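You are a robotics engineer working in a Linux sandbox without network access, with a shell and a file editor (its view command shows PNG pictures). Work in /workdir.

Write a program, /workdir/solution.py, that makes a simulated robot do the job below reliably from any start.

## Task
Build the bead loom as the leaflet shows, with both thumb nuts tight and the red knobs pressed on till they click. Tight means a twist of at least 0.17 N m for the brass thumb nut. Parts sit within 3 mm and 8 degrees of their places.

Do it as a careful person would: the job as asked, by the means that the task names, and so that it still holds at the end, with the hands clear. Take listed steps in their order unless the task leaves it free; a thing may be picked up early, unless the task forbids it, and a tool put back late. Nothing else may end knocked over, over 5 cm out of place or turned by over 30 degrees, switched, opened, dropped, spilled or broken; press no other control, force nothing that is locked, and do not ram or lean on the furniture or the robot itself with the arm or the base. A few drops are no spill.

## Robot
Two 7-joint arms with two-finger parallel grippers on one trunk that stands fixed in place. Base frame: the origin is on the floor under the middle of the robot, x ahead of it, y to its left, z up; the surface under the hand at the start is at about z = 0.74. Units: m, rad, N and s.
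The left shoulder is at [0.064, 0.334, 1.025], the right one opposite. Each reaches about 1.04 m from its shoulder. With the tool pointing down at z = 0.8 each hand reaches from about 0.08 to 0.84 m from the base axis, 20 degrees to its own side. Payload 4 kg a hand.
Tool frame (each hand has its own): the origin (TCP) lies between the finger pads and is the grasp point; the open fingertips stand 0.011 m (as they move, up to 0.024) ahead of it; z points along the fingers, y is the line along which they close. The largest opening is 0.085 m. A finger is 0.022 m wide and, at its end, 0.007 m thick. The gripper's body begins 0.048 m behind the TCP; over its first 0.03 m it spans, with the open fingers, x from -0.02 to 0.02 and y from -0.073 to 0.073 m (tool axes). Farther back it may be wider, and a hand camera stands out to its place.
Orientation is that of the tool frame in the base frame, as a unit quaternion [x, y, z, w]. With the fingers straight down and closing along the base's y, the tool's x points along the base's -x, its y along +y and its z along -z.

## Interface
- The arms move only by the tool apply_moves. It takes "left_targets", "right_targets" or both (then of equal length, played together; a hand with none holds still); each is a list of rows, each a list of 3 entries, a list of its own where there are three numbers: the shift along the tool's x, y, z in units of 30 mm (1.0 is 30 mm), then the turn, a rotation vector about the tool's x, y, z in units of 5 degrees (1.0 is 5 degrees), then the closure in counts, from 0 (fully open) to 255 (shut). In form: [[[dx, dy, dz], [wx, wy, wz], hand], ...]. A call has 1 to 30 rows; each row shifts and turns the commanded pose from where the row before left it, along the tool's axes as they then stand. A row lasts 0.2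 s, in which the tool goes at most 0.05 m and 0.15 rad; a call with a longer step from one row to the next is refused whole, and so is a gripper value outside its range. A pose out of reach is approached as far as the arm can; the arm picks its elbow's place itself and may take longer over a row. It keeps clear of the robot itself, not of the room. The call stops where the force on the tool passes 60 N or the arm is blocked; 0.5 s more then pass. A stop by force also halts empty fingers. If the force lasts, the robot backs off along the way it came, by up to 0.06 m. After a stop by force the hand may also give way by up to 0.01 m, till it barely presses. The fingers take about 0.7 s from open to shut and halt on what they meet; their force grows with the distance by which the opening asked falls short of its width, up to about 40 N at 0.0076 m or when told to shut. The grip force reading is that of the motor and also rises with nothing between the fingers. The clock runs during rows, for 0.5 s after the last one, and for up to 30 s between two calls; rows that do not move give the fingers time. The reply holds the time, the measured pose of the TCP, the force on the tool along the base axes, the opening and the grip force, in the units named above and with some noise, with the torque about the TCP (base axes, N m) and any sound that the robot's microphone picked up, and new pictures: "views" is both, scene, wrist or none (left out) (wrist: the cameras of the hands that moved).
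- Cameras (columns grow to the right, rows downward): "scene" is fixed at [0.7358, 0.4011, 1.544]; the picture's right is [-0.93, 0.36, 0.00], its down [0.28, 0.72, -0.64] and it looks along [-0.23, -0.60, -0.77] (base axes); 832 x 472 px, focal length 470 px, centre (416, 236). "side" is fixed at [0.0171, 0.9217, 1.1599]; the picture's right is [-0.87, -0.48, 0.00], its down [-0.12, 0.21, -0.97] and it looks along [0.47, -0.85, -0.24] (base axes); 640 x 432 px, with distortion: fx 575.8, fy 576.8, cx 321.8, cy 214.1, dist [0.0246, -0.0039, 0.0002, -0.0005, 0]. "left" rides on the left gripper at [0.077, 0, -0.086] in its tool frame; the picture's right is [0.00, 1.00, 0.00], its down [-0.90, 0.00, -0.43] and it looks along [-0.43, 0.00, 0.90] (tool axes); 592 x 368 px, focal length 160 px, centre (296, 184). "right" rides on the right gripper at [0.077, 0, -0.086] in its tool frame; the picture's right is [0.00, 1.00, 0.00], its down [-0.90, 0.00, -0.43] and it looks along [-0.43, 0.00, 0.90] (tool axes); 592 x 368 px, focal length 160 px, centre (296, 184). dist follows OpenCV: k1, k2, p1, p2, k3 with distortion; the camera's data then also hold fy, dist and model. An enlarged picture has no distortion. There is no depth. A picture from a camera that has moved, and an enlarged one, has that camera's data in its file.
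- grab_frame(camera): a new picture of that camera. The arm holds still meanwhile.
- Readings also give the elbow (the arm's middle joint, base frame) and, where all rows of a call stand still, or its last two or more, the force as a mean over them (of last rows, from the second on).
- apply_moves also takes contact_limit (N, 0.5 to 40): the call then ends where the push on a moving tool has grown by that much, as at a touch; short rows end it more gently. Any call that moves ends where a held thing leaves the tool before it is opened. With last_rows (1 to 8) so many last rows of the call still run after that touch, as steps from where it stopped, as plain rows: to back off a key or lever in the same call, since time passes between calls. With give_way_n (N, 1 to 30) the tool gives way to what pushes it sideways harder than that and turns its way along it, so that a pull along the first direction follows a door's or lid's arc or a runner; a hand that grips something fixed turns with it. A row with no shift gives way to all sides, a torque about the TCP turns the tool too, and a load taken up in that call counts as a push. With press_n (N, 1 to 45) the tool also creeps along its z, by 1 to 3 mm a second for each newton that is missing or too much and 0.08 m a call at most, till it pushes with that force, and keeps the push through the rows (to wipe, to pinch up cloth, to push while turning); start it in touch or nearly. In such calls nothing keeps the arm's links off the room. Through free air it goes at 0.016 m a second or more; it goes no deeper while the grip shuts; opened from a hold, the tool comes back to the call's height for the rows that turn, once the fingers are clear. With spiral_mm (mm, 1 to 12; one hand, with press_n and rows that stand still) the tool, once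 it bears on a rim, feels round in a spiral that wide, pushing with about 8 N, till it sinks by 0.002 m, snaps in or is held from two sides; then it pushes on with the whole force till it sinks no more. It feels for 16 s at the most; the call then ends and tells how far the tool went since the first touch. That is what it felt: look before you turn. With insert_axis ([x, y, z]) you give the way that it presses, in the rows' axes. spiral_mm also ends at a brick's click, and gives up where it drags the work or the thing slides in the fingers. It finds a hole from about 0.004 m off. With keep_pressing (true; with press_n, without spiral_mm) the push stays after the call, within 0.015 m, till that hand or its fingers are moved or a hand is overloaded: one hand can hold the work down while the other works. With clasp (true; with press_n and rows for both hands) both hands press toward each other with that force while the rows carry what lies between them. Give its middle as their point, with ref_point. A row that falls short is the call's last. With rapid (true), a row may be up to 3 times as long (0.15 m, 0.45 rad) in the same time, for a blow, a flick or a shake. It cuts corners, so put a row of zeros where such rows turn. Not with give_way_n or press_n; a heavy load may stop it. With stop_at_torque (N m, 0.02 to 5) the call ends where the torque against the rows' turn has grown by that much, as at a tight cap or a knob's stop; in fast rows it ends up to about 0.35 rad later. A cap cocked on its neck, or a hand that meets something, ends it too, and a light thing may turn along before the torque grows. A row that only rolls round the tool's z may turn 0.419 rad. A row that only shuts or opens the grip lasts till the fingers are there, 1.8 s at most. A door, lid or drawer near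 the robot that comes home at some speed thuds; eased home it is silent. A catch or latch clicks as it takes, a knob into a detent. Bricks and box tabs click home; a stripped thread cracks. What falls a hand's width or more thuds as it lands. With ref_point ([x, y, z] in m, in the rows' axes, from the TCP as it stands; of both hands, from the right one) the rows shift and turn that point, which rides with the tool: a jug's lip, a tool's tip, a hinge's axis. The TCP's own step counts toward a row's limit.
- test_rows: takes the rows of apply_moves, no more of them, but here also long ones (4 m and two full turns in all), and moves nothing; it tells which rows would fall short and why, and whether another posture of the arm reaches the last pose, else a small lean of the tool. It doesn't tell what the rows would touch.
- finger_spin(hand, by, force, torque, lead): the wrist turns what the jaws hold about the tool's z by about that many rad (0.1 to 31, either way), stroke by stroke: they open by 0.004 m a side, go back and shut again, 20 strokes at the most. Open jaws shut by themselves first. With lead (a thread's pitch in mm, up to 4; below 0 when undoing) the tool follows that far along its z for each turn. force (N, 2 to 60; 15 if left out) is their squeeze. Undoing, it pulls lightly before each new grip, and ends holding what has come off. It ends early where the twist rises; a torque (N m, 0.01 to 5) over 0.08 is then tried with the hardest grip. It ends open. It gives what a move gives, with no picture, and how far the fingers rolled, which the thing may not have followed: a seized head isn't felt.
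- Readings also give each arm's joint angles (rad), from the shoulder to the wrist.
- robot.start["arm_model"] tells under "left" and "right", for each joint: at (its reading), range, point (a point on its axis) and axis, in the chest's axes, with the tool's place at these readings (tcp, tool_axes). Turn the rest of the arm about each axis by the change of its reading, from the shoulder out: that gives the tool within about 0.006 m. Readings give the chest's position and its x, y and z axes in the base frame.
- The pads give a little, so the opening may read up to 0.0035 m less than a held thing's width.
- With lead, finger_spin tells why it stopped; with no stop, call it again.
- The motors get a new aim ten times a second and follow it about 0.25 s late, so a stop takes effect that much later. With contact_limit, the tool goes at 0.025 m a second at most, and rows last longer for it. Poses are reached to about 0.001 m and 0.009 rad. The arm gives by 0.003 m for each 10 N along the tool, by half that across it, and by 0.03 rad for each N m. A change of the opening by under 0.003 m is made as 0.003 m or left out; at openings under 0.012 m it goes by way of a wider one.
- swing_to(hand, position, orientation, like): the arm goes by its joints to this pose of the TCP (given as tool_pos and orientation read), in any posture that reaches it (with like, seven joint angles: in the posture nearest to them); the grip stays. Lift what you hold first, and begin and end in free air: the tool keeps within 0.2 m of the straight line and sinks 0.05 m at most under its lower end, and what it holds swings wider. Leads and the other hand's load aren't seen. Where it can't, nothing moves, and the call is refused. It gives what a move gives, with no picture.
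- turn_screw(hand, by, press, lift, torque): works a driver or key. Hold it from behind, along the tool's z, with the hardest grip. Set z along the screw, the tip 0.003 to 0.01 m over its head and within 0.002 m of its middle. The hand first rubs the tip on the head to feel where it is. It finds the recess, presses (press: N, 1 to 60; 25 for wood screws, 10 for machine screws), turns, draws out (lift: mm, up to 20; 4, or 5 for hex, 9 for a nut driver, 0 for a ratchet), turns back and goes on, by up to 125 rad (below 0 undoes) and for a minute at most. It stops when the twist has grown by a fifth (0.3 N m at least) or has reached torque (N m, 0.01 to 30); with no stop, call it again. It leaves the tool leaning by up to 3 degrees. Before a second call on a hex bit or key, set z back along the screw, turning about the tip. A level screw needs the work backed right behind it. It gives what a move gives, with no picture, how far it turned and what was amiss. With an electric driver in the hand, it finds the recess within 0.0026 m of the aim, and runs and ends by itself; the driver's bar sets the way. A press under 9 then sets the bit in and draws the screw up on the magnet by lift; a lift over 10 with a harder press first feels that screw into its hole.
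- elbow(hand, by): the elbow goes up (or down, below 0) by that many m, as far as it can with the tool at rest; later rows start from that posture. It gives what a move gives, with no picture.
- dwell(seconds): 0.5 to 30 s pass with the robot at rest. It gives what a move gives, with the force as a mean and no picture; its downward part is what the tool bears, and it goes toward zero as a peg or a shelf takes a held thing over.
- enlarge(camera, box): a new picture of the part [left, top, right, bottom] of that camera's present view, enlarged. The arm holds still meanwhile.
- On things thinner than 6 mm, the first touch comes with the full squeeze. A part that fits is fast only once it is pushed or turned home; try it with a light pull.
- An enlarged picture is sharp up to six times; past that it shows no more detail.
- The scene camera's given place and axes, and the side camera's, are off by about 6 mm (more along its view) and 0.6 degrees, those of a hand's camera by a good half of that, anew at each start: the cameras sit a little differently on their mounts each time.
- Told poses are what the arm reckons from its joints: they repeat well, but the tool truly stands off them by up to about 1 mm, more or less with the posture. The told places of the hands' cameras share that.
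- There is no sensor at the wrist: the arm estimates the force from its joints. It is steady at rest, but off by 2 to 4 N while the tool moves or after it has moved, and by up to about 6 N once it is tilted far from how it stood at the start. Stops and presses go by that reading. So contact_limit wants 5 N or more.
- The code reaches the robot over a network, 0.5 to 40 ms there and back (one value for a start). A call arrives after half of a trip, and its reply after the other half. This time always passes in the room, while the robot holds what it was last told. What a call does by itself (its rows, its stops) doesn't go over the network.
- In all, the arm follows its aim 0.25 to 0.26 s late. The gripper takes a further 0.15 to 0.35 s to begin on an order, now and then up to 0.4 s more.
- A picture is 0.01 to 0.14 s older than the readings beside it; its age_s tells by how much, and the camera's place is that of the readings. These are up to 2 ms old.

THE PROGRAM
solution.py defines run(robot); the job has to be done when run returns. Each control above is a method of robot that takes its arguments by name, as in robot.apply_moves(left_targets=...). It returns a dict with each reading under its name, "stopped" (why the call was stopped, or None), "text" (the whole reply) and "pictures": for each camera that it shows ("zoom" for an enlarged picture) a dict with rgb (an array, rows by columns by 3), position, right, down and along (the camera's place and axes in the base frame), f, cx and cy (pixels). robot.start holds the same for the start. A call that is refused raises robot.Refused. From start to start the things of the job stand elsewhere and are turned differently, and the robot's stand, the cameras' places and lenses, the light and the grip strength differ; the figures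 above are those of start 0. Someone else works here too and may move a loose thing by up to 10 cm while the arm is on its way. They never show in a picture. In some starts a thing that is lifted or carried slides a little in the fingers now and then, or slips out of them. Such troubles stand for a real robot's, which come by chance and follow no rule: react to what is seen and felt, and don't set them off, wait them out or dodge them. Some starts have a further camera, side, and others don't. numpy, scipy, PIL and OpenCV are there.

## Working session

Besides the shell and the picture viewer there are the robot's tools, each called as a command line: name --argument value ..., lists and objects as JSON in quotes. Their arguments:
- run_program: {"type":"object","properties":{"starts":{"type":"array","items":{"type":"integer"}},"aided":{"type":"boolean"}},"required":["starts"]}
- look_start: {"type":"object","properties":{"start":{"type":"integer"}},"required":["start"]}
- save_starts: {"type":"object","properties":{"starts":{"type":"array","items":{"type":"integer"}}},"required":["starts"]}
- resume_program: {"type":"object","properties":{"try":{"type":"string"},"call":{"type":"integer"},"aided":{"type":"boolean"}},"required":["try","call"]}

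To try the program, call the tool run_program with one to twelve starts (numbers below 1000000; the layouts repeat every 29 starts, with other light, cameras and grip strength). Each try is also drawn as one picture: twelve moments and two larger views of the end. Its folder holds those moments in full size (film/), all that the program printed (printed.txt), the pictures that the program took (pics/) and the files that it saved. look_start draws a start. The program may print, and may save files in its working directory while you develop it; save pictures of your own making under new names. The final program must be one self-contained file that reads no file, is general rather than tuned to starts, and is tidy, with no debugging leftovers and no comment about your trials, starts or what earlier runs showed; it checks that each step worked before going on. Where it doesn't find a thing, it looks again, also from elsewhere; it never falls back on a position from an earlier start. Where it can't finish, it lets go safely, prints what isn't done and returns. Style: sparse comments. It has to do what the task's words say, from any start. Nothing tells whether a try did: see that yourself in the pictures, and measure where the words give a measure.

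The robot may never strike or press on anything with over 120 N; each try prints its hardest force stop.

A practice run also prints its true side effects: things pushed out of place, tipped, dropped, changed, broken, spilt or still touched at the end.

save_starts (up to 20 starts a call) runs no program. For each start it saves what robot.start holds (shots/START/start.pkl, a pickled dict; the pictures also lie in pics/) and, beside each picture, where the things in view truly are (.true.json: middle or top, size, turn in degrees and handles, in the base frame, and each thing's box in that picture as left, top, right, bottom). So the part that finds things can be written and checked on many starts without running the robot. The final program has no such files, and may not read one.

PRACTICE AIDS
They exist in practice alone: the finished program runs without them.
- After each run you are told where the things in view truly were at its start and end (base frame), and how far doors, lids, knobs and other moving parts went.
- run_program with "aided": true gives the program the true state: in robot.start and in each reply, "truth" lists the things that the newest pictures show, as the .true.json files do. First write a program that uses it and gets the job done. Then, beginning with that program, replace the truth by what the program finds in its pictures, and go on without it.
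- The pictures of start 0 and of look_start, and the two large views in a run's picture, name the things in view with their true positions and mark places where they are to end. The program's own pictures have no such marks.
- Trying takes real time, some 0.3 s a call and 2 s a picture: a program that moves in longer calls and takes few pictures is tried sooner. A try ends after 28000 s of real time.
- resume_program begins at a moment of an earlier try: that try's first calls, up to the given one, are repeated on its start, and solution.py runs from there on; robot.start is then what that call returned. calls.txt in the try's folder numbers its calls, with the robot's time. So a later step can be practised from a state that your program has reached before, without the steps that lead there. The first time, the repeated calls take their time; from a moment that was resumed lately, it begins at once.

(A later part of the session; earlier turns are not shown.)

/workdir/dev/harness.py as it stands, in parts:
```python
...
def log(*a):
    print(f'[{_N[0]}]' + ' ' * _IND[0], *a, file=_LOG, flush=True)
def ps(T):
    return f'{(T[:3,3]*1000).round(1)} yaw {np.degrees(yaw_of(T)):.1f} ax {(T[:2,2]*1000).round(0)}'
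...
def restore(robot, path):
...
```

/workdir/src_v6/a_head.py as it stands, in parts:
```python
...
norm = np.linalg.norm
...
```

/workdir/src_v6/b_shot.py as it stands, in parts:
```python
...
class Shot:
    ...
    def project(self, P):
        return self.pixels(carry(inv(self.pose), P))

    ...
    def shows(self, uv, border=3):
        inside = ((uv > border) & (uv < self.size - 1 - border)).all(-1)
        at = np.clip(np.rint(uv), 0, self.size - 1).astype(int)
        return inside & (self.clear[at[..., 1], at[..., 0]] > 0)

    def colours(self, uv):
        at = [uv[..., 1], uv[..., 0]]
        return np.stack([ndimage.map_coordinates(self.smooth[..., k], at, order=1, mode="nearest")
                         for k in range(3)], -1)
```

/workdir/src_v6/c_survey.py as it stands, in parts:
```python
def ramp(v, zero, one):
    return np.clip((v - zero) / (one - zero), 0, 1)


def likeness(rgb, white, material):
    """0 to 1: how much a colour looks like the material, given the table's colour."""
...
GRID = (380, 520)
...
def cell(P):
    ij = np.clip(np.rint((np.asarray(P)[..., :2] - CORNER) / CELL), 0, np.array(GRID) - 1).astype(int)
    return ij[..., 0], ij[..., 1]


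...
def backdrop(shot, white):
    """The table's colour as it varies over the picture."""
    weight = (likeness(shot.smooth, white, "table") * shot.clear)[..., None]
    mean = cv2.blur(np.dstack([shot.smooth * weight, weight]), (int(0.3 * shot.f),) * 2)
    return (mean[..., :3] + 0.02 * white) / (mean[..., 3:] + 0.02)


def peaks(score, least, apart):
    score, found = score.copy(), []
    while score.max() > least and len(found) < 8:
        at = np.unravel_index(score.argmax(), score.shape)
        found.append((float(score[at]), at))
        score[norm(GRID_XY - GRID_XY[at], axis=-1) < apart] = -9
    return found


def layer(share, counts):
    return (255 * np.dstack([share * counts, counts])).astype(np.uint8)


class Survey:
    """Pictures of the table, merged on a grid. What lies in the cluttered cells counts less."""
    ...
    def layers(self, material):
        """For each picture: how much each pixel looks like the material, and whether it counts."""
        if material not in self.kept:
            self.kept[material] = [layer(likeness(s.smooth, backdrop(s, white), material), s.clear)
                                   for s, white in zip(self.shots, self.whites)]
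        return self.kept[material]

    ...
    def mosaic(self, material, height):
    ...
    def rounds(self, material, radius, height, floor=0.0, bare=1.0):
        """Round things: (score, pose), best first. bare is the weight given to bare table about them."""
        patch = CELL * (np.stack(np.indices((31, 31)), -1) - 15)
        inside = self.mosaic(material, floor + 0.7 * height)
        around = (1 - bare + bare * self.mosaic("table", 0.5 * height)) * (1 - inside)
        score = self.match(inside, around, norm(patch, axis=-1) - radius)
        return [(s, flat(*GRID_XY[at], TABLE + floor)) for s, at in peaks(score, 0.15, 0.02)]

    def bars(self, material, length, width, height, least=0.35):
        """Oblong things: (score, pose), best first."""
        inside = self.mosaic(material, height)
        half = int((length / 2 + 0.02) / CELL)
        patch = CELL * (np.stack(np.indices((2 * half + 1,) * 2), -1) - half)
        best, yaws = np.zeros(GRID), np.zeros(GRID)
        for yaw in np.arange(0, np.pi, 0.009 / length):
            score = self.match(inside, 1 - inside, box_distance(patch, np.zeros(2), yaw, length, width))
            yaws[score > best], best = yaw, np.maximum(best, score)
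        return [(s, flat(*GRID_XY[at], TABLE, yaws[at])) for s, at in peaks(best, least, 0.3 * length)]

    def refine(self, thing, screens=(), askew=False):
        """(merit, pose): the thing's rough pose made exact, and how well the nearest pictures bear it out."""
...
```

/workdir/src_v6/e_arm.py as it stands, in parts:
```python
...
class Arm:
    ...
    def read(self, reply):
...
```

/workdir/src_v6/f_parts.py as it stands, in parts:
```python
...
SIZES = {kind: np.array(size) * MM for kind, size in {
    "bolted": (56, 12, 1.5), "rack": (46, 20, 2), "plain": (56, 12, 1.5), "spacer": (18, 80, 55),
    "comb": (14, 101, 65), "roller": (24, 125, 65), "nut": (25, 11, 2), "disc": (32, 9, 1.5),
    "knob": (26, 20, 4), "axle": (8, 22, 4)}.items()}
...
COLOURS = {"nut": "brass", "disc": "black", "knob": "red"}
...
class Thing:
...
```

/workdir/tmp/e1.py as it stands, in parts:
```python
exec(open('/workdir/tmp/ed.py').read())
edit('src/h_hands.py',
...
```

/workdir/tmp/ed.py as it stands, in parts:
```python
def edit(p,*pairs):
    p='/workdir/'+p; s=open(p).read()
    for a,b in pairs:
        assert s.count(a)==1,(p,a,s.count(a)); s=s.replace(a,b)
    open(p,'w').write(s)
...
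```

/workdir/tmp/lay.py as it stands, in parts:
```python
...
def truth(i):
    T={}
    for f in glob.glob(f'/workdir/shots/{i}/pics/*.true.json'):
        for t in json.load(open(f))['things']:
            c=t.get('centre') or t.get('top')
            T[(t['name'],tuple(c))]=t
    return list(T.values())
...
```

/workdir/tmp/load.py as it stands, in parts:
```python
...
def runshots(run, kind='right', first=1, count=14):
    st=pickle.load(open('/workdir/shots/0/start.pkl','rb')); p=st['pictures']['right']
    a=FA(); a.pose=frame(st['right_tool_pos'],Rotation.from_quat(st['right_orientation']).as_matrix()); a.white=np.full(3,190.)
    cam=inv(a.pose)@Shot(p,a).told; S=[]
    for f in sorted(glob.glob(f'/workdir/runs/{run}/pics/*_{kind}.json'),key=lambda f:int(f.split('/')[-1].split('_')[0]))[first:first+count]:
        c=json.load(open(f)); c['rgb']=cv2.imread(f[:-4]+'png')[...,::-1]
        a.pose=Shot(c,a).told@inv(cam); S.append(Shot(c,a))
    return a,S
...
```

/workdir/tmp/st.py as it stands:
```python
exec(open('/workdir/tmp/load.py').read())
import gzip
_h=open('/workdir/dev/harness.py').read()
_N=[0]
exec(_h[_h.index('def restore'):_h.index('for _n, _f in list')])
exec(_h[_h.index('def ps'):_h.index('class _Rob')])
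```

```bash
cd /workdir; python3 tmp/brief.py $(ls runs | grep ^046) | cut -c1-900; grep -v " fit " runs/046_start125/log.txt | sed -n '/take_stock/,/step spacer/p' | cut -c1-160 | head -50; grep -v " fit " runs/046_start125/log.txt | sed -n '/step plain/,$p' | grep -vE "settle|miss" | cut -c1-170 | sed -n '18,90p'; ls runs/046_start125 | grep around
```

```text
046_start116     | 171 comb 1: loom(1.7,1.0,-0.7)     | 310 nut -1: held tw.13 tw.14 tw.26 tw.11 tw.11 tw.21 tw.2 tw.18 tw.27 tw.23  | 525 nut 1: held tw.14 tw.18 tw.23 tw.24 tw.42  | 731 disc -1: slid(-1.3,1.5,-18)   | 793 knob -1: spiral[-0.4,-0.5,-10.8]  | 821 knob 1: ferry snap
046_start117    | 131 comb -1: thud ! Slipped comb   | 200 comb 1: ferry thud ! Slipped comb  | 263 comb 1: ferry    | 390 plain 0: ! Slipped plain side   | 460 nut -1: held tw.09 tw.14 tw.18 tw.29  | 652 nut 1: held tw.17 tw.19 tw.35    | 905 knob -1: snap  | 941 knob 1: ferry snap
046_start118        | 254 plain 0: slid(0.0,5.1,0)  | 291 nut -1: held tw.35  | 455 nut 1: held tw.2 tw.26 tw.23 tw.42    | 712 knob -1: snap  | 749 knob 1: snap
046_start119         | 290 nut -1: held tw.23 tw.18 tw.16 tw.11 tw.21 tw.31  | 489 nut 1: held tw.21 tw.25 tw.33    | 748 knob -1: snap  | 784 knob 1: snap
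046_start120         | 277 nut -1: held tw.1 tw.3  | 517 nut 1: held tw.1 tw.16 tw.37   | 790 disc 1: ferry  | 838 knob -1: snap  | 873 knob 1: ferry snap
046_start121    | 117 comb -1: loom(1.5,1.9,0.8)     | 237 plain 0: ! Lost plain side   | 298 nut -1: held tw.12 tw.14 tw.11 tw.09 tw.15 tw.18 tw.27 tw.31  | 495 nut 1: held tw.26 tw.25 tw.28   | 714 disc 1: ferry  | 766 knob -1: snap  | 801 knob 1: snap
046_start122  | 55 spacer -1: spiral[0.0,-0.4,-57.9]    | 147 comb 1: loom(-1.7,0.1,0.7)    | 239 plain 0: spiral[-0.7,2.5,-0.4]  | 278 nut -1: ! Slipped thumb nut  | 305 nut -1: held tw.13 tw.12 tw.31  | 506 nut 1: held tw.11 tw.37    | 751 knob -1: snap  | 779 knob 1: snap
046_start123         | 287 nut -1: held tw.15 tw.17 tw.18 tw.28  | 487 nut 1: ferry held tw.23 tw.2 tw.22 tw.14 tw.21 tw.36    | 796 knob -1: snap  | 831 knob 1: snap
046_start124      | 181 roller -1: slid(0.0,1.7,0)   | 236 plain 0: thud ! Slipped plain side   | 310 nut -1: held tw.2 tw.2 tw.15 tw.17 tw.18 tw.24 tw.26 tw.38  | 522 nut 1: held tw.21 tw.29    | 781 knob -1: snap  | 816 knob 1: snap
046_start125        | 235 plain 0: spiral[2.8,-1.9,-8.4] ! Trouble thumb nut was not found ! Trouble thumb nut was not found ! Trouble thumb nut was not found
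[2]  take_stock 0
[2]   scan 0
[2]    park left
[33]   read_side [ 695. -190.  740.] yaw 89.2 ax [0. 0.]
[33]    hover_across [ 695. -190.  740.] yaw 89.2 ax [0. 0.] 0.24 0.04
[35]    -> plain[ 695. -184.  746.]
[35]   read_side [ 505.  -267.5  740. ] yaw 174.5 ax [0. 0.]
[35]    hover_across [ 505.  -267.5  740. ] yaw 174.5 ax [0. 0.] 0.24 0.04
[37]    -> bolted[ 503. -267.  746.]
[37]   calibrate bolted[ 503. -267.  746.]
[55]    mount [ 1.1  -1.01 -3.18] [ 3.32  0.82 -0.52]
[55]      plain [ 698.  -185.1  740.3] yaw 88.9 ax [0. 0.]
[55]      bolted [ 504.7 -264.3  740.3] yaw 173.9 ax [-0.  0.]
[55]      rack [625.   25.  740.3] yaw 30.3 ax [0. 0.]
[55]      spacer [675.1  54.3 760.3] yaw 30.3 ax [0. 0.]
[55]      comb [625.   25.  749.3] yaw 30.3 ax [0. 0.]
[55]      roller [574.9  -4.3 749.3] yaw 30.3 ax [0. 0.]
[55]      rack [ 665.  -385.   740.3] yaw 9.1 ax [0. 0.]
[55]      spacer [ 722.3 -375.8  760.3] yaw 9.1 ax [0. 0.]
[55]      comb [ 665.  -385.   749.3] yaw 9.1 ax [0. 0.]
[55]      roller [ 607.7 -394.2  749.3] yaw 9.1 ax [0. 0.]
[55]      nut [ 503.7 -392.1  740.3] yaw 0.0 ax [0. 0.]
[55]      nut [ 805.9 -588.9  740.3] yaw 0.0 ax [0. 0.]
[55]      disc [ 856.2 -479.4  740.3] yaw 0.0 ax [0. 0.]
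[55]      disc [717.5 121.  740.3] yaw 0.0 ax [0. 0.]
[55]      knob [ 615.1 -138.   740.3] yaw 0.0 ax [0. 0.]
[55]      knob [ 553.2 -128.5  740.3] yaw 0.0 ax [0. 0.]
[55] step spacer -1
[257]     -> [ 505.7 -263.4  832.3] yaw 174.0 ax [-0.  0.]
[258]    measure_held
[259]     in_hand [ 0.6  0.  20.7] yaw -179.8 ax [-2.  1.] w 0.0562
[267]    -> [ 505.7 -263.4  832.3] yaw 174.0 ax [-0.  0.]
[267]   slide_home [ 505.7 -263.4  832.3] yaw 174.0 ax [-0.  0.]
[273]      > apply_moves {'press_n': 10, 'spiral_mm': 3} ['the right tool went since the first touch: [0.0028, -0.0019, -0.0084]', 'stopped in row 3 (right hand): it sank
[275]    -> True
[275]   let_go right
[278]   -> plain[ 505. -264.  838.]
[278] find nut[ 806. -589.  746.] 0
[278]  look_around .. 0.17
[286]   truth
[286]  identify  nut[ 806. -589.  746.]
[286]   leads  nut[ 806. -589.  746.]
[286]     -> (0.3364,nut[ 611. -757.  746.][ 0. -0. -1.])
[286]     -> (0,nut[ 544. -256.  850.])
[286]     -> (0,nut[ 469. -248.  850.])
[286]   look_around .. 0.11
[294]    truth
[294]    -> (0.2817,nut[ 619. -765.  753.][-0.7   0.71 -0.  ])
[294]   -> False
[294]  scan 0
[323]  identify  nut[ 806. -589.  746.]
[323]   leads  nut[ 806. -589.  746.]
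[323]     -> (0.3604,nut[ 800. -861.  753.][-0.96  0.28  0.  ])
[323]     -> (0.2219,nut[ 943. -572.  754.][ 0.03  1.   -0.  ])
[323]     -> (0.1209,nut[ 554. -252.  852.])
[323]     -> (0.1283,nut[ 481. -244.  849.])
[323]   look_around .. 0.11
[331]    truth
[331]    -> (0.1019,nut[ 795. -861.  753.][0.04 1.   0.  ])
[331]   look_around .. 0.11
[339]    truth
[339]    -> (0.06484,nut[ 935. -569.  754.][ 0.01  1.   -0.  ])
[339]   -> False
[339]  !!! Trouble the thumb nut was not found
[339] take_in the thumb nut was not found
[339] get_clear nut
[340] find nut[ 806. -589.  746.] 0
[340]  look_around .. 0.17
[348]   truth
[348]  identify  nut[ 806. -589.  746.]
[348]   leads  nut[ 806. -589.  746.]
[348]     -> (0.0892,nut[ 787. -767.  753.][ 0.97  0.25 -0.  ])
[348]     -> (0.07779,nut[ 791. -838.  746.])
[348]     -> (0.1414,nut[ 789. -694.  752.][ 0.88  0.48 -0.  ])
[348]     -> (0,nut[ 544. -256.  850.])
[348]     -> (0,nut[ 469. -248.  850.])
[348]   look_around .. 0.11
[356]    truth
[356]    -> (0.1247,nut[ 789. -690.  754.][1.   0.03 0.  ])
[356]   -> False
[356]  scan 0
[385]  identify  nut[ 806. -589.  746.]
[385]   leads  nut[ 806. -589.  746.]
[385]     -> (0.2367,nut[ 945. -572.  754.][ 0.06  1.   -0.  ])
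[385]     -> (0.3295,nut[ 796. -863.  753.][0.72 0.7  0.  ])
[385]     -> (0.2661,nut[ 450. -237.  857.][0.73 0.69 0.  ])
[385]     -> (0.2406,nut[ 418. -234.  856.][-0.49  0.87  0.  ])
[385]     -> (0.1631,nut[ 536. -258.  859.])
[385]     -> (0.2463,nut[ 461. -242.  850.])
[385]   look_around .. 0.11
[393]    truth
[393]    -> (0.1046,nut[ 791. -861.  752.][0.06 1.   0.  ])
[393]   look_around .. 0.11
[401]    truth
[401]    -> (0.07743,nut[ 938. -569.  754.][ 0.02  1.   -0.  ])
[401]   look_around .. 0.11
[409]    truth
[409]    -> (0.07071,nut[ 458. -238.  857.][ 0.52  0.86 -0.  ])
[409]   -> False
[409]  !!! Trouble the thumb nut was not found
[409] take_in the thumb nut was not found
dbg_097_around_c286.jpg
dbg_126_around_c294.jpg
dbg_188_around_c331.jpg
dbg_206_around_c339.jpg
dbg_224_around_c348.jpg
dbg_285_around_c356.jpg
dbg_379_around_c393.jpg
dbg_397_around_c401.jpg
dbg_415_around_c409.jpg
dbg_433_around_c418.jpg
dbg_506_around_c455.jpg
dbg_524_around_c463.jpg
```

View /workdir/runs/046_start125/film.png

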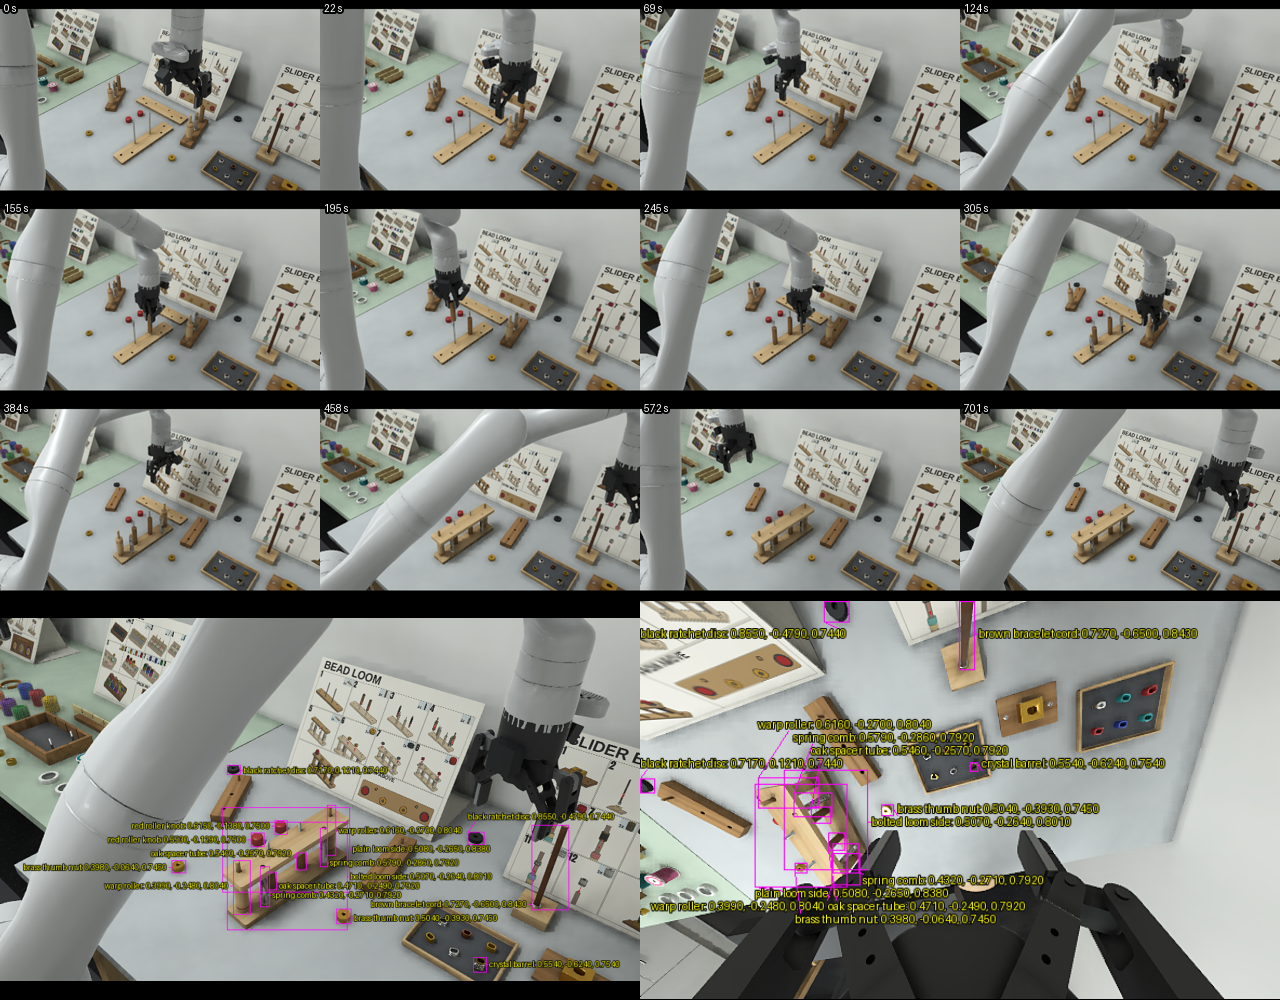

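```bash
cd /workdir && cat > tmp/n125.py <<'E'
exec(open('/workdir/tmp/st.py').read())
a,S=runshots('046_start125')
b=restore(None,'/workdir/runs/046_start125/state_*_prepare.pkl'); a.white=b.right.white; a.mount=b.right.mount
sv=Survey(S,np.zeros(GRID,bool))
print(a.white)
rows=[]
for p in ((.398,-.064,.751),(.504,-.393,.751)):
    ims=[];ls=[]
    for s,w,l in zip(S,sv.whites,sv.layers('brass')):
        u=s.project(np.array(p))
        ims.append(cv2.resize(cv2.getRectSubPix(s.rgb,(30,30),tuple(u)),None,fx=3,fy=3,interpolation=0))
        ls.append(cv2.resize(cv2.getRectSubPix(np.dstack([l[...,0]]*2+[255-l[...,1]]),(30,30),tuple(u)),None,fx=3,fy=3,interpolation=0))
        c=s.colours(s.project(np.array([p])+(.008,0,0)))[0]; bd=backdrop(s,w)[tuple(np.clip(u[::-1].astype(int),0,(367,591)))]
        k=np.log((c+4)/(bd+4)); print(u.round(0),s.shows(u),c.round(0),bd.round(0),'warm %.2f yellow %.2f light %.2f'%(k[0]-k[1],k[1]-k[2],k[0]), norm((s.eye-p)[:2]).round(2))
    rows+=[np.hstack(ims),np.hstack(ls)]
    i,j=cell(p); print(sv.mosaic('brass',.0077)[i-6:i+7:2,j-6:j+7:2].round(2)); print(sv.mosaic('table',.0055)[i-9:i+10:3,j-9:j+10:3].round(2))
cv2.imwrite('tmp/o.png',np.vstack(rows)[...,::-1])
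for s,p in sv.rounds('brass',.0125,.011): print(round(s,2),ps(p),round(sv.refine(Thing('nut',p))[0],2))
E
python3 tmp/n125.py
```

```text
[217.986 223.166 220.801]
[ -15. -886.] False [85. 90. 90.] [205. 215. 214.] warm -0.01 yellow -0.01 light -0.86 0.58
[ -30. -531.] False [55. 58. 59.] [195. 203. 203.] warm 0.00 yellow -0.02 light -1.21 0.54
[ 128. -420.] False [213. 222. 224.] [208. 218. 218.] warm 0.01 yellow -0.01 light 0.02 0.46
[  87. -262.] False [229. 239. 240.] [228. 239. 239.] warm 0.00 yellow -0.00 light 0.00 0.43
[ 206. -180.] False [222. 230. 231.] [216. 225. 225.] warm 0.00 yellow -0.00 light 0.03 0.34
[159. -97.] False [220. 229. 230.] [216. 226. 227.] warm -0.00 yellow 0.00 light 0.02 0.32
[245. -38.] False [242. 252. 255.] [246. 253. 253.] warm -0.01 yellow -0.01 light -0.02 0.22
[193.  17.] True [255. 255. 247.] [237. 246. 244.] warm 0.04 yellow 0.02 light 0.07 0.22
[256.  61.] True [254. 254. 252.] [243. 249. 249.] warm 0.02 yellow 0.00 light 0.04 0.11
[210.  99.] True [254. 254. 246.] [250. 251. 251.] warm 0.01 yellow 0.03 light 0.02 0.17
[262. 131.] True [253. 253. 221.] [252. 253. 252.] warm 0.00 yellow 0.13 light 0.01 0.09
[227. 159.] True [239. 202.  95.] [240. 250. 250.] warm 0.20 yellow 0.73 light -0.00 0.19
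[277. 182.] True [215. 183.  98.] [253. 254. 253.] warm 0.16 yellow 0.60 light -0.16 0.18
[247. 203.] False [194. 164.  86.] [239. 249. 249.] warm 0.20 yellow 0.62 light -0.21 0.27
[[0.   0.   0.   0.   0.   0.   0.  ]
 [0.   0.   0.02 0.14 0.09 0.04 0.  ]
 [0.   0.04 0.36 0.31 0.33 0.2  0.01]
 [0.   0.15 0.39 0.53 0.37 0.37 0.02]
 [0.   0.08 0.45 0.38 0.36 0.4  0.02]
 [0.   0.02 0.07 0.32 0.33 0.14 0.  ]
 [0.   0.   0.   0.   0.   0.   0.  ]]
[[1.   1.   1.   1.   1.   1.   1.  ]
 [1.   1.   0.98 0.89 1.   1.   1.  ]
 [1.   0.98 0.56 0.6  0.6  0.99 1.  ]
 [1.   0.89 0.47 0.18 0.58 0.7  1.  ]
 [1.   0.99 0.22 0.44 0.61 0.86 1.  ]
 [1.   1.   0.96 0.61 0.93 1.   1.  ]
 [1.   1.   1.   1.   1.   1.   1.  ]]
[288. -93.] False [210. 222. 223.] [211. 222. 222.] warm -0.01 yellow -0.00 light -0.01 0.26
[235.  -8.] False [117. 104.  70.] [211. 221. 221.] warm 0.16 yellow 0.37 light -0.57 0.2
[297.  27.] True [245. 210.  97.] [204. 214. 214.] warm 0.19 yellow 0.75 light 0.18 0.13
[252.  78.] True [253. 252. 248.] [224. 234. 233.] warm 0.04 yellow 0.01 light 0.12 0.1
[308. 107.] True [194. 163.  82.] [209. 219. 218.] warm 0.21 yellow 0.66 light -0.07 0.03
[266. 140.] True [191. 159.  77.] [205. 214. 214.] warm 0.22 yellow 0.70 light -0.07 0.1
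[309. 165.] True [182. 156.  92.] [228. 239. 238.] warm 0.19 yellow 0.51 light -0.22 0.13
[270. 189.] True [188. 161.  88.] [231. 241. 240.] warm 0.20 yellow 0.58 light -0.20 0.2
[308. 208.] True [184. 161. 100.] [215. 225. 224.] warm 0.18 yellow 0.46 light -0.15 0.25
[273. 226.] True [197. 172. 107.] [220. 230. 229.] warm 0.18 yellow 0.46 light -0.11 0.32
[306. 242.] True [199. 175. 115.] [220. 230. 229.] warm 0.17 yellow 0.41 light -0.10 0.38
[279. 257.] False [178. 158. 102.] [202. 210. 207.] warm 0.15 yellow 0.41 light -0.12 0.44
[313. 269.] False [204. 185. 134.] [227. 233. 228.] warm 0.12 yellow 0.30 light -0.11 0.5
[289. 281.] False [190. 174. 131.] [216. 223. 222.] warm 0.11 yellow 0.28 light -0.13 0.56
[[0.   0.   0.   0.   0.01 0.   0.  ]
 [0.   0.01 0.46 0.75 0.54 0.04 0.  ]
 [0.   0.37 0.92 0.85 0.88 0.52 0.01]
 [0.   0.53 0.92 0.84 0.87 0.72 0.01]
 [0.   0.23 0.88 0.91 0.9  0.32 0.  ]
 [0.   0.   0.09 0.25 0.12 0.   0.  ]
 [0.   0.   0.   0.   0.   0.   0.  ]]
[[1.   1.   1.   1.   1.   1.   1.  ]
 [1.   1.   0.84 0.45 0.91 1.   1.  ]
 [1.   0.84 0.15 0.16 0.15 0.9  1.  ]
 [1.   0.54 0.16 0.   0.15 0.73 1.  ]
 [1.   0.71 0.01 0.16 0.16 0.98 1.  ]
 [1.   1.   1.   0.98 1.   1.   1.  ]
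 [1.   1.   1.   1.   1.   1.   1.  ]]
0.71 [ 505.  -392.5  740. ] yaw 0.0 ax [0. 0.] 0.8
0.55 [ 805. -590.  740.] yaw 0.0 ax [0. 0.] 0.27
0.46 [ 805.  -767.5  740. ] yaw 0.0 ax [0. 0.] 0.28
0.42 [ 805.  -852.5  740. ] yaw 0.0 ax [0. 0.] 0.15
0.41 [ 952.5 -580.   740. ] yaw 0.0 ax [0. 0.] 0.12
0.39 [ 797.5 -322.5  740. ] yaw 0.0 ax [0. 0.] 0.19
0.36 [ 797.5 -302.5  740. ] yaw 0.0 ax [0. 0.] 0.23
0.34 [ 802.5 -400.   740. ] yaw 0.0 ax [0. 0.] 0.27
```

View /workdir/tmp/o.png

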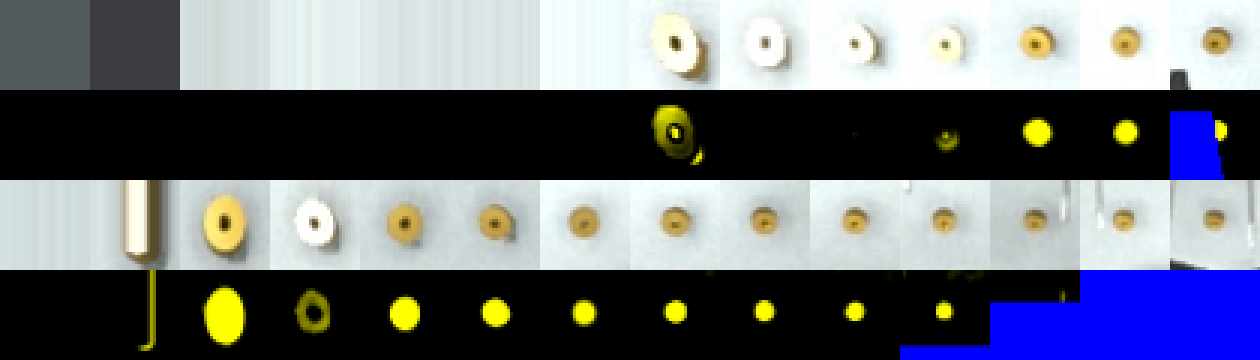

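```bash
cd /workdir && cat tmp/lay.py | head -20; cat tmp/racks.py | head -30; cat src/d_fit.py; for d in runs/*; do n=$(ls $d/pics 2>/dev/null | grep -c "_right.json"); [ -n "$(ls $d | grep prepare.pkl)" ] && [ $n -ge 15 ] && echo -n "$(basename $d) "; done
```

```text
import json,glob,numpy as np,cv2,collections
from PIL import Image
def truth(i):
    T={}
    for f in glob.glob(f'/workdir/shots/{i}/pics/*.true.json'):
        for t in json.load(open(f))['things']:
            c=t.get('centre') or t.get('top')
            T[(t['name'],tuple(c))]=t
    return list(T.values())
if __name__=='__main__':
    ims=[];sz=collections.defaultdict(set)
    for i in range(29):
        T=truth(i)
        im=np.full((300,400,3),255,np.uint8)
        P=lambda x,y:(int((0.45-y)*330),int((1.05-x)*330))
        for x in (0.2,0.4,0.6,0.8,1.0): cv2.line(im,P(x,1),P(x,-1),(220,220,220))
        for y in (-0.6,-0.4,-0.2,0,0.2,0.4): cv2.line(im,P(0,y),P(2,y),(220,220,220) if y else (150,150,150))
        for t in T:
            sz[t['name']].add((tuple(t['size']),tuple(t.get('foot_top_z',[]))))
            c=t['centre'];a=np.radians(t['yaw']);s=t['size']
exec(open('tmp/st.py').read())
from lay import truth
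for f in sorted(glob.glob('runs/0[34]*/state_*_prepare.pkl'))[int(sys.argv[1])::2]:
    r=f.split('/')[1]
    b=restore(None,f); a,S=runshots(r); a.mount=b.right.mount; a.white=b.right.white
    sv=Survey(S,np.zeros(GRID,bool)); o=[]; seen=[]; oak=sv.mosaic('oak',.07)
    for s,p in sv.bars('oak',.17,.046,.02,.2):
        if any(norm(p[:2,3]-q[:2,3])<.13 for q in seen) or len(seen)>3: continue
        seen.append(p); o.append('%.2f*%.2f'%(s,sv.refine(Thing('rack',p))[0])+(str([round(float(oak[cell(carry(p,(e*.058,0,0)))]),1) for e in ENDS]) if len(seen)<3 else ''))
    o.append('| pine'); seen=[]
    for s,p in sv.bars('pine',.26,.056,.012,.2)[:4]:
        o.append(('d' if any(norm(p[:2,3]-q[:2,3])<.2 and abs((p[:3,3]-q[:3,3])@q[:3,1])<.03 for q in seen) else '')+'%.2f'%s); seen.append(p)
    print(r[:3],r[9:],*o,flush=True)
# ---------------------------------------------------------------- shapes and edge fitting

ON_TABLE = (5, 5, 0.15, 0.3, 0.3, 30)
ASKEW = (5, 5, 5, 100, 100, 100)


class Body:
    """A part made of upright cylinders (x, y, r, z0, z1, material), slabs (length, width, z0, z1, material)
    and holes (x, y, r, z, material). Given in mm, with the origin under its middle."""

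    def __init__(self, cylinders=(), slabs=(), holes=()):
        self.cylinders, self.slabs, self.holes = (
            [tuple(v * MM for v in item[:-1]) + item[-1:] for item in items] for items in (cylinders, slabs, holes))

    def hides(self, eye, P):
        """Which points lie behind the body, seen from the eye."""
        ray = P - eye
        ray[np.abs(ray) < 1e-9] = 1e-9
        hidden = np.zeros(len(P), bool)
        slack = 0.15 * MM

        def between(axis, low, high):
            return np.sort([(low + slack - eye[axis]) / ray[:, axis], (high - slack - eye[axis]) / ray[:, axis]], 0)

        for x, y, r, z0, z1, _ in self.cylinders:
            start = eye[:2] - (x, y)
            a, b = (ray[:, :2] ** 2).sum(1), ray[:, :2] @ start
            root = np.sqrt(np.maximum(b * b - a * (start @ start - (r - slack) ** 2), 0))
            enter, leave = between(2, z0, z1)
            hidden |= np.maximum(enter, (-b - root) / a).clip(0) < np.minimum(leave, (root - b) / a).clip(None, 1)
        for length, width, z0, z1, _ in self.slabs:
            spans = np.array([between(0, -length / 2, length / 2), between(1, -width / 2, width / 2),
                              between(2, z0, z1)])
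            hidden |= spans[:, 0].max(0).clip(0) < spans[:, 1].min(0).clip(None, 1)
        return hidden

    def outline(self, eye):
        """Visible edge points with their tangents, the way out of the material, and the material."""
        edges = []

        def add(P, along, out, material):
            edges.append((P, np.broadcast_to(along, P.shape), np.broadcast_to(out, P.shape),
                          np.full(len(P), material)))

        def spokes(r):
            angle = np.linspace(0, 2 * np.pi, int(24 + r / (0.25 * MM)), endpoint=False)
            return np.stack([np.cos(angle), np.sin(angle), 0 * angle], 1)

        for x, y, r, z0, z1, material in self.cylinders:
            out = spokes(r)
            P = out * r + (x, y, 0)
            facing = ((eye - P) * out).sum(1) > 0
            for z, keep in ((z1, facing != (eye[2] > z1)), (z0, facing != (eye[2] < z0))):
                add(P[keep] + UP * z, np.cross(UP, out[keep]), out[keep] + UP * np.sign(2 * z - z0 - z1), material)
            away = np.array([eye[0] - x, eye[1] - y, 0])
            if norm(away) > r:
                steep = norm(away) / norm(eye - (x, y, z1))
                heights = np.linspace(z0, z1, int((z1 - z0) * steep / (0.8 * MM)) + 2)[1:-1]
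                for side in (-1, 1):
                    out = turn(UP * side * np.arccos(r / norm(away))) @ unit(away)
                    add(out * r + (x, y, 0) + heights[:, None] * UP, UP, out, material)
        for length, width, z0, z1, material in self.slabs:
            for out in np.array([(1.0, 0, 0), (-1, 0, 0), (0, 1, 0), (0, -1, 0)]):
                reach, span = (length / 2, width / 2) if out[0] else (width / 2, length / 2)
                along = np.cross(UP, out)
                steps = np.linspace(7 * MM - span, span - 7 * MM, 24 if out[0] else int(span / (1.5 * MM)))
                P = out * reach + steps[:, None] * along
                add(P + UP * z1, along, out, material)
                if eye @ out - reach > 0.25 * (eye[2] - z1):
                    add(P[::3] + UP * z0, along, out, material)
        for x, y, r, z, material in self.holes:
            out = spokes(r)
            add(out * r + (x, y, z), np.cross(UP, out), -out, material)
        P, along, out, material = (np.concatenate(column) for column in zip(*edges))
        seen = ~self.hides(eye, P)
        return P[seen], along[seen], out[seen], material[seen]


class Pads:
    """The grey front faces of the open fingers' pads, in the tool frame."""
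    FACES = [np.array([(11, 49.15, -26), (11, 49.15, 7.4), (11, 44.05, 7.4), (11, 44.05, -26)]) * (MM, side * MM, MM)
             for side in (-1, 1)]

    def outline(self, eye):
        edges = [(p + t * (q - p), unit(q - p), p + q - 2 * face.mean(0))
                 for face in self.FACES for p, q in zip(face, face[1:]) for t in np.linspace(0.15, 0.85, 20)]
        return *np.array(edges).transpose(1, 0, 2), np.full(len(edges), "steel")


class Trace:
    """A body's outline at some pose in one shot. screens: (body, pose) of what may stand in front of it."""

    def __init__(self, shot, body, pose, screens=()):
        P, along, out, material = body.outline(carry(inv(pose), shot.eye))
        uv = shot.project(carry(pose, P))
        tangent = unit(shot.project(carry(pose, P + 1e-5 * along)) - uv)
        normal = tangent[:, ::-1] * (1, -1)
        normal *= np.sign(((shot.project(carry(pose, P + 1e-5 * out)) - uv) * normal).sum(1))[:, None]
        seen = shot.shows(uv, 6)
        for screen, at in screens:
            seen &= ~screen.hides(carry(inv(at), shot.eye), carry(inv(at) @ pose, P))
        self.shot, self.P, self.uv = shot, P[seen], uv[seen]
        self.normal, self.material, self.in_view = normal[seen], material[seen], seen.mean()

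    def fitting(self, colours):
        match = np.zeros(colours.shape[:-1])
        for material in set(self.material):
            own = self.material == material
            match[own] = likeness(colours[own], self.shot.arm.white, material)
        return match

    def rate(self, poses):
        """Summed edge evidence for each of the poses."""
        view = inv(self.shot.pose) @ poses
        uv = self.shot.pixels(np.einsum("kij,nj->nki", view[:, :3, :3], self.P) + view[:, :3, 3])
        inner, outer = (self.shot.smooth[at[..., 1], at[..., 0]] for at in (
            np.clip(np.rint(uv + side * 2.2 * self.normal[:, None]), 0, self.shot.size - 1).astype(int)
            for side in (-1, 1)))
        contrast = norm(inner - outer, axis=-1)
        return (contrast / (contrast + 20) * (0.3 + 0.7 * self.fitting(inner))).sum(0)

    def snap(self, reach):
        """Finds the picture's edge within reach pixels of each outline point."""
        steps = np.arange(-reach - 2.5, reach + 2.51, 0.5)
        profile = self.shot.colours(self.uv[:, None] + steps[:, None] * self.normal[:, None])
        slope = norm(profile[:, 6:-2] - profile[:, 2:-6], axis=-1)
        left, mid, right = slope[:, :-2], slope[:, 1:-1], slope[:, 2:]
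        steps = steps[5:-5]
        merit = (mid / (mid + 15) * (0.4 + 0.6 * self.fitting(profile[:, :-10]))
                 * (1 - 0.4 * (steps / reach) ** 2) * ((mid >= left) & (mid > right) & (mid > 4)))
        at = np.arange(len(merit)), merit.argmax(1)
        fine = 0.25 * (right[at] - left[at]) / np.maximum(2 * mid[at] - left[at] - right[at], 1e-3)
        self.edge = self.uv + (steps[at[1]] + fine.clip(-0.25, 0.25))[:, None] * self.normal
        self.weight = (merit[at] > 0) * mid[at] / (mid[at] + 8)
        return self

    def miss(self, pose):
        return ((self.shot.project(carry(pose, self.P)) - self.edge) * self.normal).sum(1)

    def found(self, pose):
        slack = max(1, 0.2 * MM * self.shot.f / norm(self.shot.eye - carry(pose, self.P.mean(0))))
        return (np.abs(self.miss(pose)) < slack) * ramp(self.weight, 0.35, 0.55)

    def weeded(self, pose):
        self.weight = self.weight * (np.abs(self.miss(pose)) < 1)
        return self


def solve(miss, weight, x, spread, width):
    """Robust least squares; x is held to zero by the given spreads."""
    for _ in range(5):
        r = miss(x)
        J = np.stack([(miss(x + d) - r) / 1e-6 for d in 1e-6 * np.eye(len(x))], 1) * spread
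        w = weight * np.maximum(1 - (r / width) ** 2, 0) ** 2
        x = x - spread * np.linalg.solve(J.T @ (J * w[:, None]) + np.eye(len(x)), J.T @ (w * r) + x / spread)
    return x


def search(body, pose, shots, steps, screens=(), about=None):
    """The best of the poses that the steps lead to: shifts and turns in the frame about, else in the body's."""
    about = pose if about is None else about
    poses = np.tile(np.eye(4), (len(steps), 1, 1))
    poses[:, :3, 3], poses[:, :3, :3] = steps[:, :3], turn(steps[:, 3:])
    poses = about @ poses @ inv(about) @ pose
    traces = [Trace(shot, body, pose, screens) for shot in shots]
    score = np.concatenate([sum(t.rate(poses[i:i + 500]) for t in traces) for i in range(0, len(poses), 500)])
    return poses[score.argmax()] if score.any() else pose


def span(reach, pitch):
    return np.arange(-reach, reach + pitch / 2, pitch)


def sweep(x=(0,), y=(0,), z=(0,), roll=(0,), pitch=(0,), yaw=(0,)):
    """All combinations of these shifts (mm) and turns (mrad)."""
    return np.array(list(itertools.product(x, y, z, roll, pitch, yaw))) * MM


def fit(body, pose, shots, spread, screens=(), about=None, reaches=(6, 3, 2)):
    """Draws the body's outline onto the edges. Gives the pose, the share of the outline found, the traces."""
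    about = pose if about is None else about
    x, spread, rest = np.zeros(6), np.asarray(spread) * MM, inv(about) @ pose
    for reach in reaches:
        traces = [Trace(shot, body, nudged(about, x) @ rest, screens) for shot in shots]
        traces = [t.snap(reach) for t in traces if len(t.P) > 8]
        if not traces:
            return pose, 0.0, []

        def miss(step):
            at = nudged(about, step) @ rest
            return np.concatenate([t.miss(at) for t in traces])

        weight = np.concatenate([t.weight for t in traces])
        x = solve(miss, weight, x, spread, 1.2 * reach)
    pose = nudged(about, x) @ rest
    return pose, float(np.concatenate([t.found(pose) for t in traces]).mean()), traces


def firmness(pose, traces):
    """The share of the outline found, counting the edges that run in the direction where it is least."""
    if not traces:
        return 0.0
    normal, found = np.concatenate([t.normal for t in traces]), np.concatenate([t.found(pose) for t in traces])
    return np.linalg.eigvals(np.linalg.solve(normal.T @ normal + 5 * np.eye(2), (normal.T * found) @ normal)).real.min()


def fit_mount(arm, pose, traces, pads=()):
    """Finds where the camera truly sits on the hand, from one board seen from many sides and from the pads."""
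    def miss(x):
        arm.mount = nudged(np.eye(4), x[:6])
        at = nudged(pose, x[6:])
        return np.concatenate([t.miss(at) for t in traces] + [t.miss(t.shot.tool) for t in pads])

    weight = np.concatenate([0.02 * t.weight for t in traces] + [0.2 * t.weight for t in pads])
    x = np.zeros(12)
    for width in (200, 30, 8):
        x = solve(miss, weight, x, np.array([3, 3, 5, 6, 6, 6, 20, 20, 1, 0.3, 0.3, 50]) * MM, width)
    return nudged(pose, x[6:]), float(np.percentile(np.abs(miss(x))[weight > 0], 90))


009_start23 019_start0 019_start4 023_start1 023_start10 023_start2 023_start22 023_start28 023_start3 023_start5 023_start7 023_start8 023_start9 025_start1 025_start2 025_start5 025_start7 025_start8 029_start28 030_start10 030_start17 030_start18 030_start19 030_start20 030_start21 030_start23 030_start27 030_start4 030_start7 030_start9 036_start11 036_start12 036_start13 036_start14 036_start15 036_start16 036_start24 036_start25 036_start3 036_start6 039_start0 039_start1 039_start13 039_start16 039_start22 039_start26 039_start6 039_start8 043_start60 043_start61 043_start63 043_start65 043_start67 043_start68 043_start70 043_start77 043_start86 046_start116 046_start117 046_start118 046_start119 046_start120 046_start121 046_start122 046_start123 046_start124 046_start125 
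```

```bash
cd /workdir && cat > tmp/e2.py <<'E'
exec(open('/workdir/tmp/ed.py').read())
edit('src/c_survey.py',
('''        if material not in self.kept:
            self.kept[material] = [layer(likeness(s.smooth, backdrop(s, white), material), s.clear)
                                   for s, white in zip(self.shots, self.whites)]
''','''        def counts(shot):
            glare = ramp(shot.smooth.min(2), 215, 240) if material == "brass" else 0
            return shot.clear * (1 - 0.9 * glare)

        if material not in self.kept:
            self.kept[material] = [layer(likeness(s.smooth, backdrop(s, white), material), counts(s))
                                   for s, white in zip(self.shots, self.whites)]
'''),
('def peaks(score, least, apart):','def peaks(score, least, apart, most):'),
('len(found) < 8','len(found) < most'),
('peaks(score, 0.15, 0.02)','peaks(score, 0.15, 0.02, 14)'),
('peaks(best, least, 0.3 * length)','peaks(best, least, 0.3 * length, 8)'))
E
python3 tmp/e2.py
cat > tmp/rounds2.py <<'E'
exec(open('tmp/st.py').read())
from lay import truth
for f in sorted(glob.glob('runs/0[34]*/state_*_prepare.pkl'))[int(sys.argv[1])::2]:
    r=f.split('/')[1]; T=truth(int(r.split('start')[1])%29)
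    b=restore(None,f); a,S=runshots(r); a.mount=b.right.mount; a.white=b.right.white
    sv=Survey(S,np.zeros(GRID,bool)); o=[]
    for kind,col in COLOURS.items():
        P=[t['centre'][:2] for t in T if t['name'].endswith({'nut':'thumb nut','disc':'ratchet disc','knob':'roller knob'}[kind])]
        good=[];bad=[0]
        for i,(s,p) in enumerate(sv.rounds(col,SIZES[kind][0]/2,SIZES[kind][1])):
            m,q=sv.refine(Thing(kind,p))
            if min(norm(q[:2,3]-x) for x in P)<.008: good.append((s*m,i,s,m))
            else: bad.append(s*m)
        g=min(good); o.append('%s%s #%d %.2f*%.2f/%.2f'%(kind[0],'' if len(good)==2 else '!%d of %d'%(len(good),len(P)),g[1],g[2],g[3],max(bad)))
    print(r[9:],int(a.white[1]),*o,flush=True)
E
(python3 tmp/rounds2.py 0 > tmp/r0.txt &  python3 tmp/rounds2.py 1 > tmp/r1.txt; wait); cat tmp/r0.txt tmp/r1.txt | sort -n -u
```

```text
0 178 n #1 0.58*0.64/0.22 d #1 0.97*0.97/0.19 k #1 0.85*0.96/0.12
1 176 n #1 0.85*0.96/0.18 d #1 0.94*0.97/0.14 k!3 of 2 #4 0.30*0.34/0.07
3 180 n #1 0.89*0.92/0.19 d #1 0.96*0.97/0.17 k #1 0.95*0.97/0.15
4 196 n #1 0.73*0.85/0.13 d #1 0.95*0.97/0.17 k!3 of 2 #2 0.53*0.12/0.07
6 176 n #1 0.80*0.87/0.19 d #1 0.94*0.97/0.20 k!3 of 2 #13 0.16*0.31/0.13
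7 204 n #1 0.79*0.85/0.15 d #1 0.95*0.97/0.16 k!3 of 2 #8 0.21*0.50/0.08
8 188 n #1 0.79*0.94/0.16 d #1 0.93*0.96/0.21 k #1 0.90*0.97/0.13
9 188 n #1 0.67*0.72/0.17 d #1 0.96*0.96/0.13 k!3 of 2 #13 0.15*0.51/0.08
10 185 n #1 0.86*0.94/0.25 d #0 0.95*0.97/0.17 k!3 of 2 #11 0.19*0.97/0.07
11 164 n #1 0.74*0.96/0.18 d #1 0.95*0.96/0.16 k!3 of 2 #7 0.22*0.74/0.07
12 179 n #1 0.73*0.89/0.14 d #1 0.93*0.97/0.17 k #1 0.88*0.96/0.14
13 208 n #1 0.71*0.83/0.09 d #1 0.84*0.97/0.16 k!3 of 2 #12 0.16*0.27/0.06
14 187 n #1 0.72*0.86/0.12 d #1 0.95*0.97/0.18 k #1 0.93*0.97/0.08
15 196 n #1 0.76*0.76/0.17 d #1 0.97*0.95/0.16 k!3 of 2 #3 0.31*0.41/0.08
16 189 n #1 0.76*0.77/0.16 d #1 0.96*0.97/0.14 k #1 0.94*0.96/0.07
17 208 n #0 0.74*0.84/0.15 d #0 0.98*0.96/0.13 k #1 0.95*0.95/0.08
18 193 n #0 0.91*0.92/0.13 d #0 0.98*0.96/0.16 k #1 0.96*0.93/0.07
19 202 n #1 0.59*0.54/0.12 d #1 0.96*0.97/0.14 k #1 0.95*0.97/0.07
20 190 n #1 0.90*0.96/0.17 d #1 0.94*0.96/0.17 k!3 of 2 #4 0.31*0.30/0.09
21 159 n #1 0.74*0.96/0.17 d #1 0.98*0.96/0.12 k #1 0.96*0.97/0.08
22 176 n #1 0.80*0.94/0.19 d #1 0.92*0.97/0.10 k!3 of 2 #5 0.27*0.28/0.07
23 165 n #1 0.89*0.92/0.18 d #1 0.95*0.97/0.17 k #1 0.92*0.97/0.08
24 197 n #1 0.75*0.79/0.20 d #1 0.95*0.97/0.14 k #1 0.96*0.95/0.07
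25 177 n #1 0.83*0.82/0.18 d #0 0.96*0.96/0.16 k #0 0.97*0.91/0.12
26 192 n #1 0.60*0.78/0.20 d #1 0.90*0.96/0.16 k #1 0.97*0.95/0.07
27 199 n #1 0.88*0.91/0.16 d #1 0.91*0.92/0.17 k #1 0.94*0.96/0.07
60 193 n #1 0.79*0.80/0.13 d #1 0.99*0.96/0.17 k!3 of 2 #4 0.35*0.33/0.09
61 193 n #1 0.81*0.85/0.12 d #1 0.93*0.97/0.19 k #0 0.96*0.92/0.13
63 219 n #1 0.86*0.96/0.18 d #0 0.98*0.94/0.17 k #1 0.95*0.97/0.09
65 187 n #1 0.69*0.78/0.16 d #1 0.89*0.97/0.17 k!3 of 2 #11 0.18*0.77/0.07
67 186 n #0 0.67*0.85/0.14 d #1 0.98*0.96/0.14 k #0 0.97*0.95/0.08
68 182 n #1 0.80*0.95/0.18 d #1 0.93*0.97/0.14 k!3 of 2 #12 0.16*0.92/0.07
70 185 n #1 0.78*0.92/0.14 d #1 0.96*0.97/0.17 k #1 0.87*0.96/0.14
77 216 n #1 0.61*0.71/0.18 d #1 0.95*0.97/0.20 k #1 0.94*0.97/0.07
86 198 n #1 0.79*0.88/0.16 d #1 0.98*0.96/0.13 k!3 of 2 #6 0.20*0.23/0.09
116 161 n #0 0.90*0.63/0.15 d #1 0.93*0.93/0.14 k!3 of 2 #12 0.16*0.28/0.08
117 188 n #1 0.83*0.94/0.14 d #1 0.84*0.97/0.15 k #1 0.94*0.96/0.06
118 177 n #1 0.66*0.84/0.16 d #1 0.97*0.96/0.18 k #1 0.89*0.97/0.09
119 181 n #1 0.76*0.90/0.13 d #1 0.93*0.97/0.20 k #1 0.96*0.93/0.17
120 187 n #1 0.76*0.80/0.20 d #1 0.96*0.96/0.18 k!3 of 2 #13 0.17*0.23/0.21
121 191 n #1 0.82*0.97/0.18 d #0 0.98*0.93/0.17 k #1 0.94*0.96/0.16
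122 178 n #1 0.64*0.72/0.19 d #1 0.86*0.97/0.19 k #1 0.95*0.94/0.10
123 172 n #1 0.79*0.80/0.20 d #1 0.92*0.97/0.12 k #1 0.93*0.97/0.08
124 171 n #1 0.76*0.91/0.17 d #1 0.92*0.97/0.18 k #1 0.90*0.97/0.16
125 223 n #2 0.51*0.70/0.15 d #1 0.97*0.96/0.16 k #1 0.96*0.95/0.07
```

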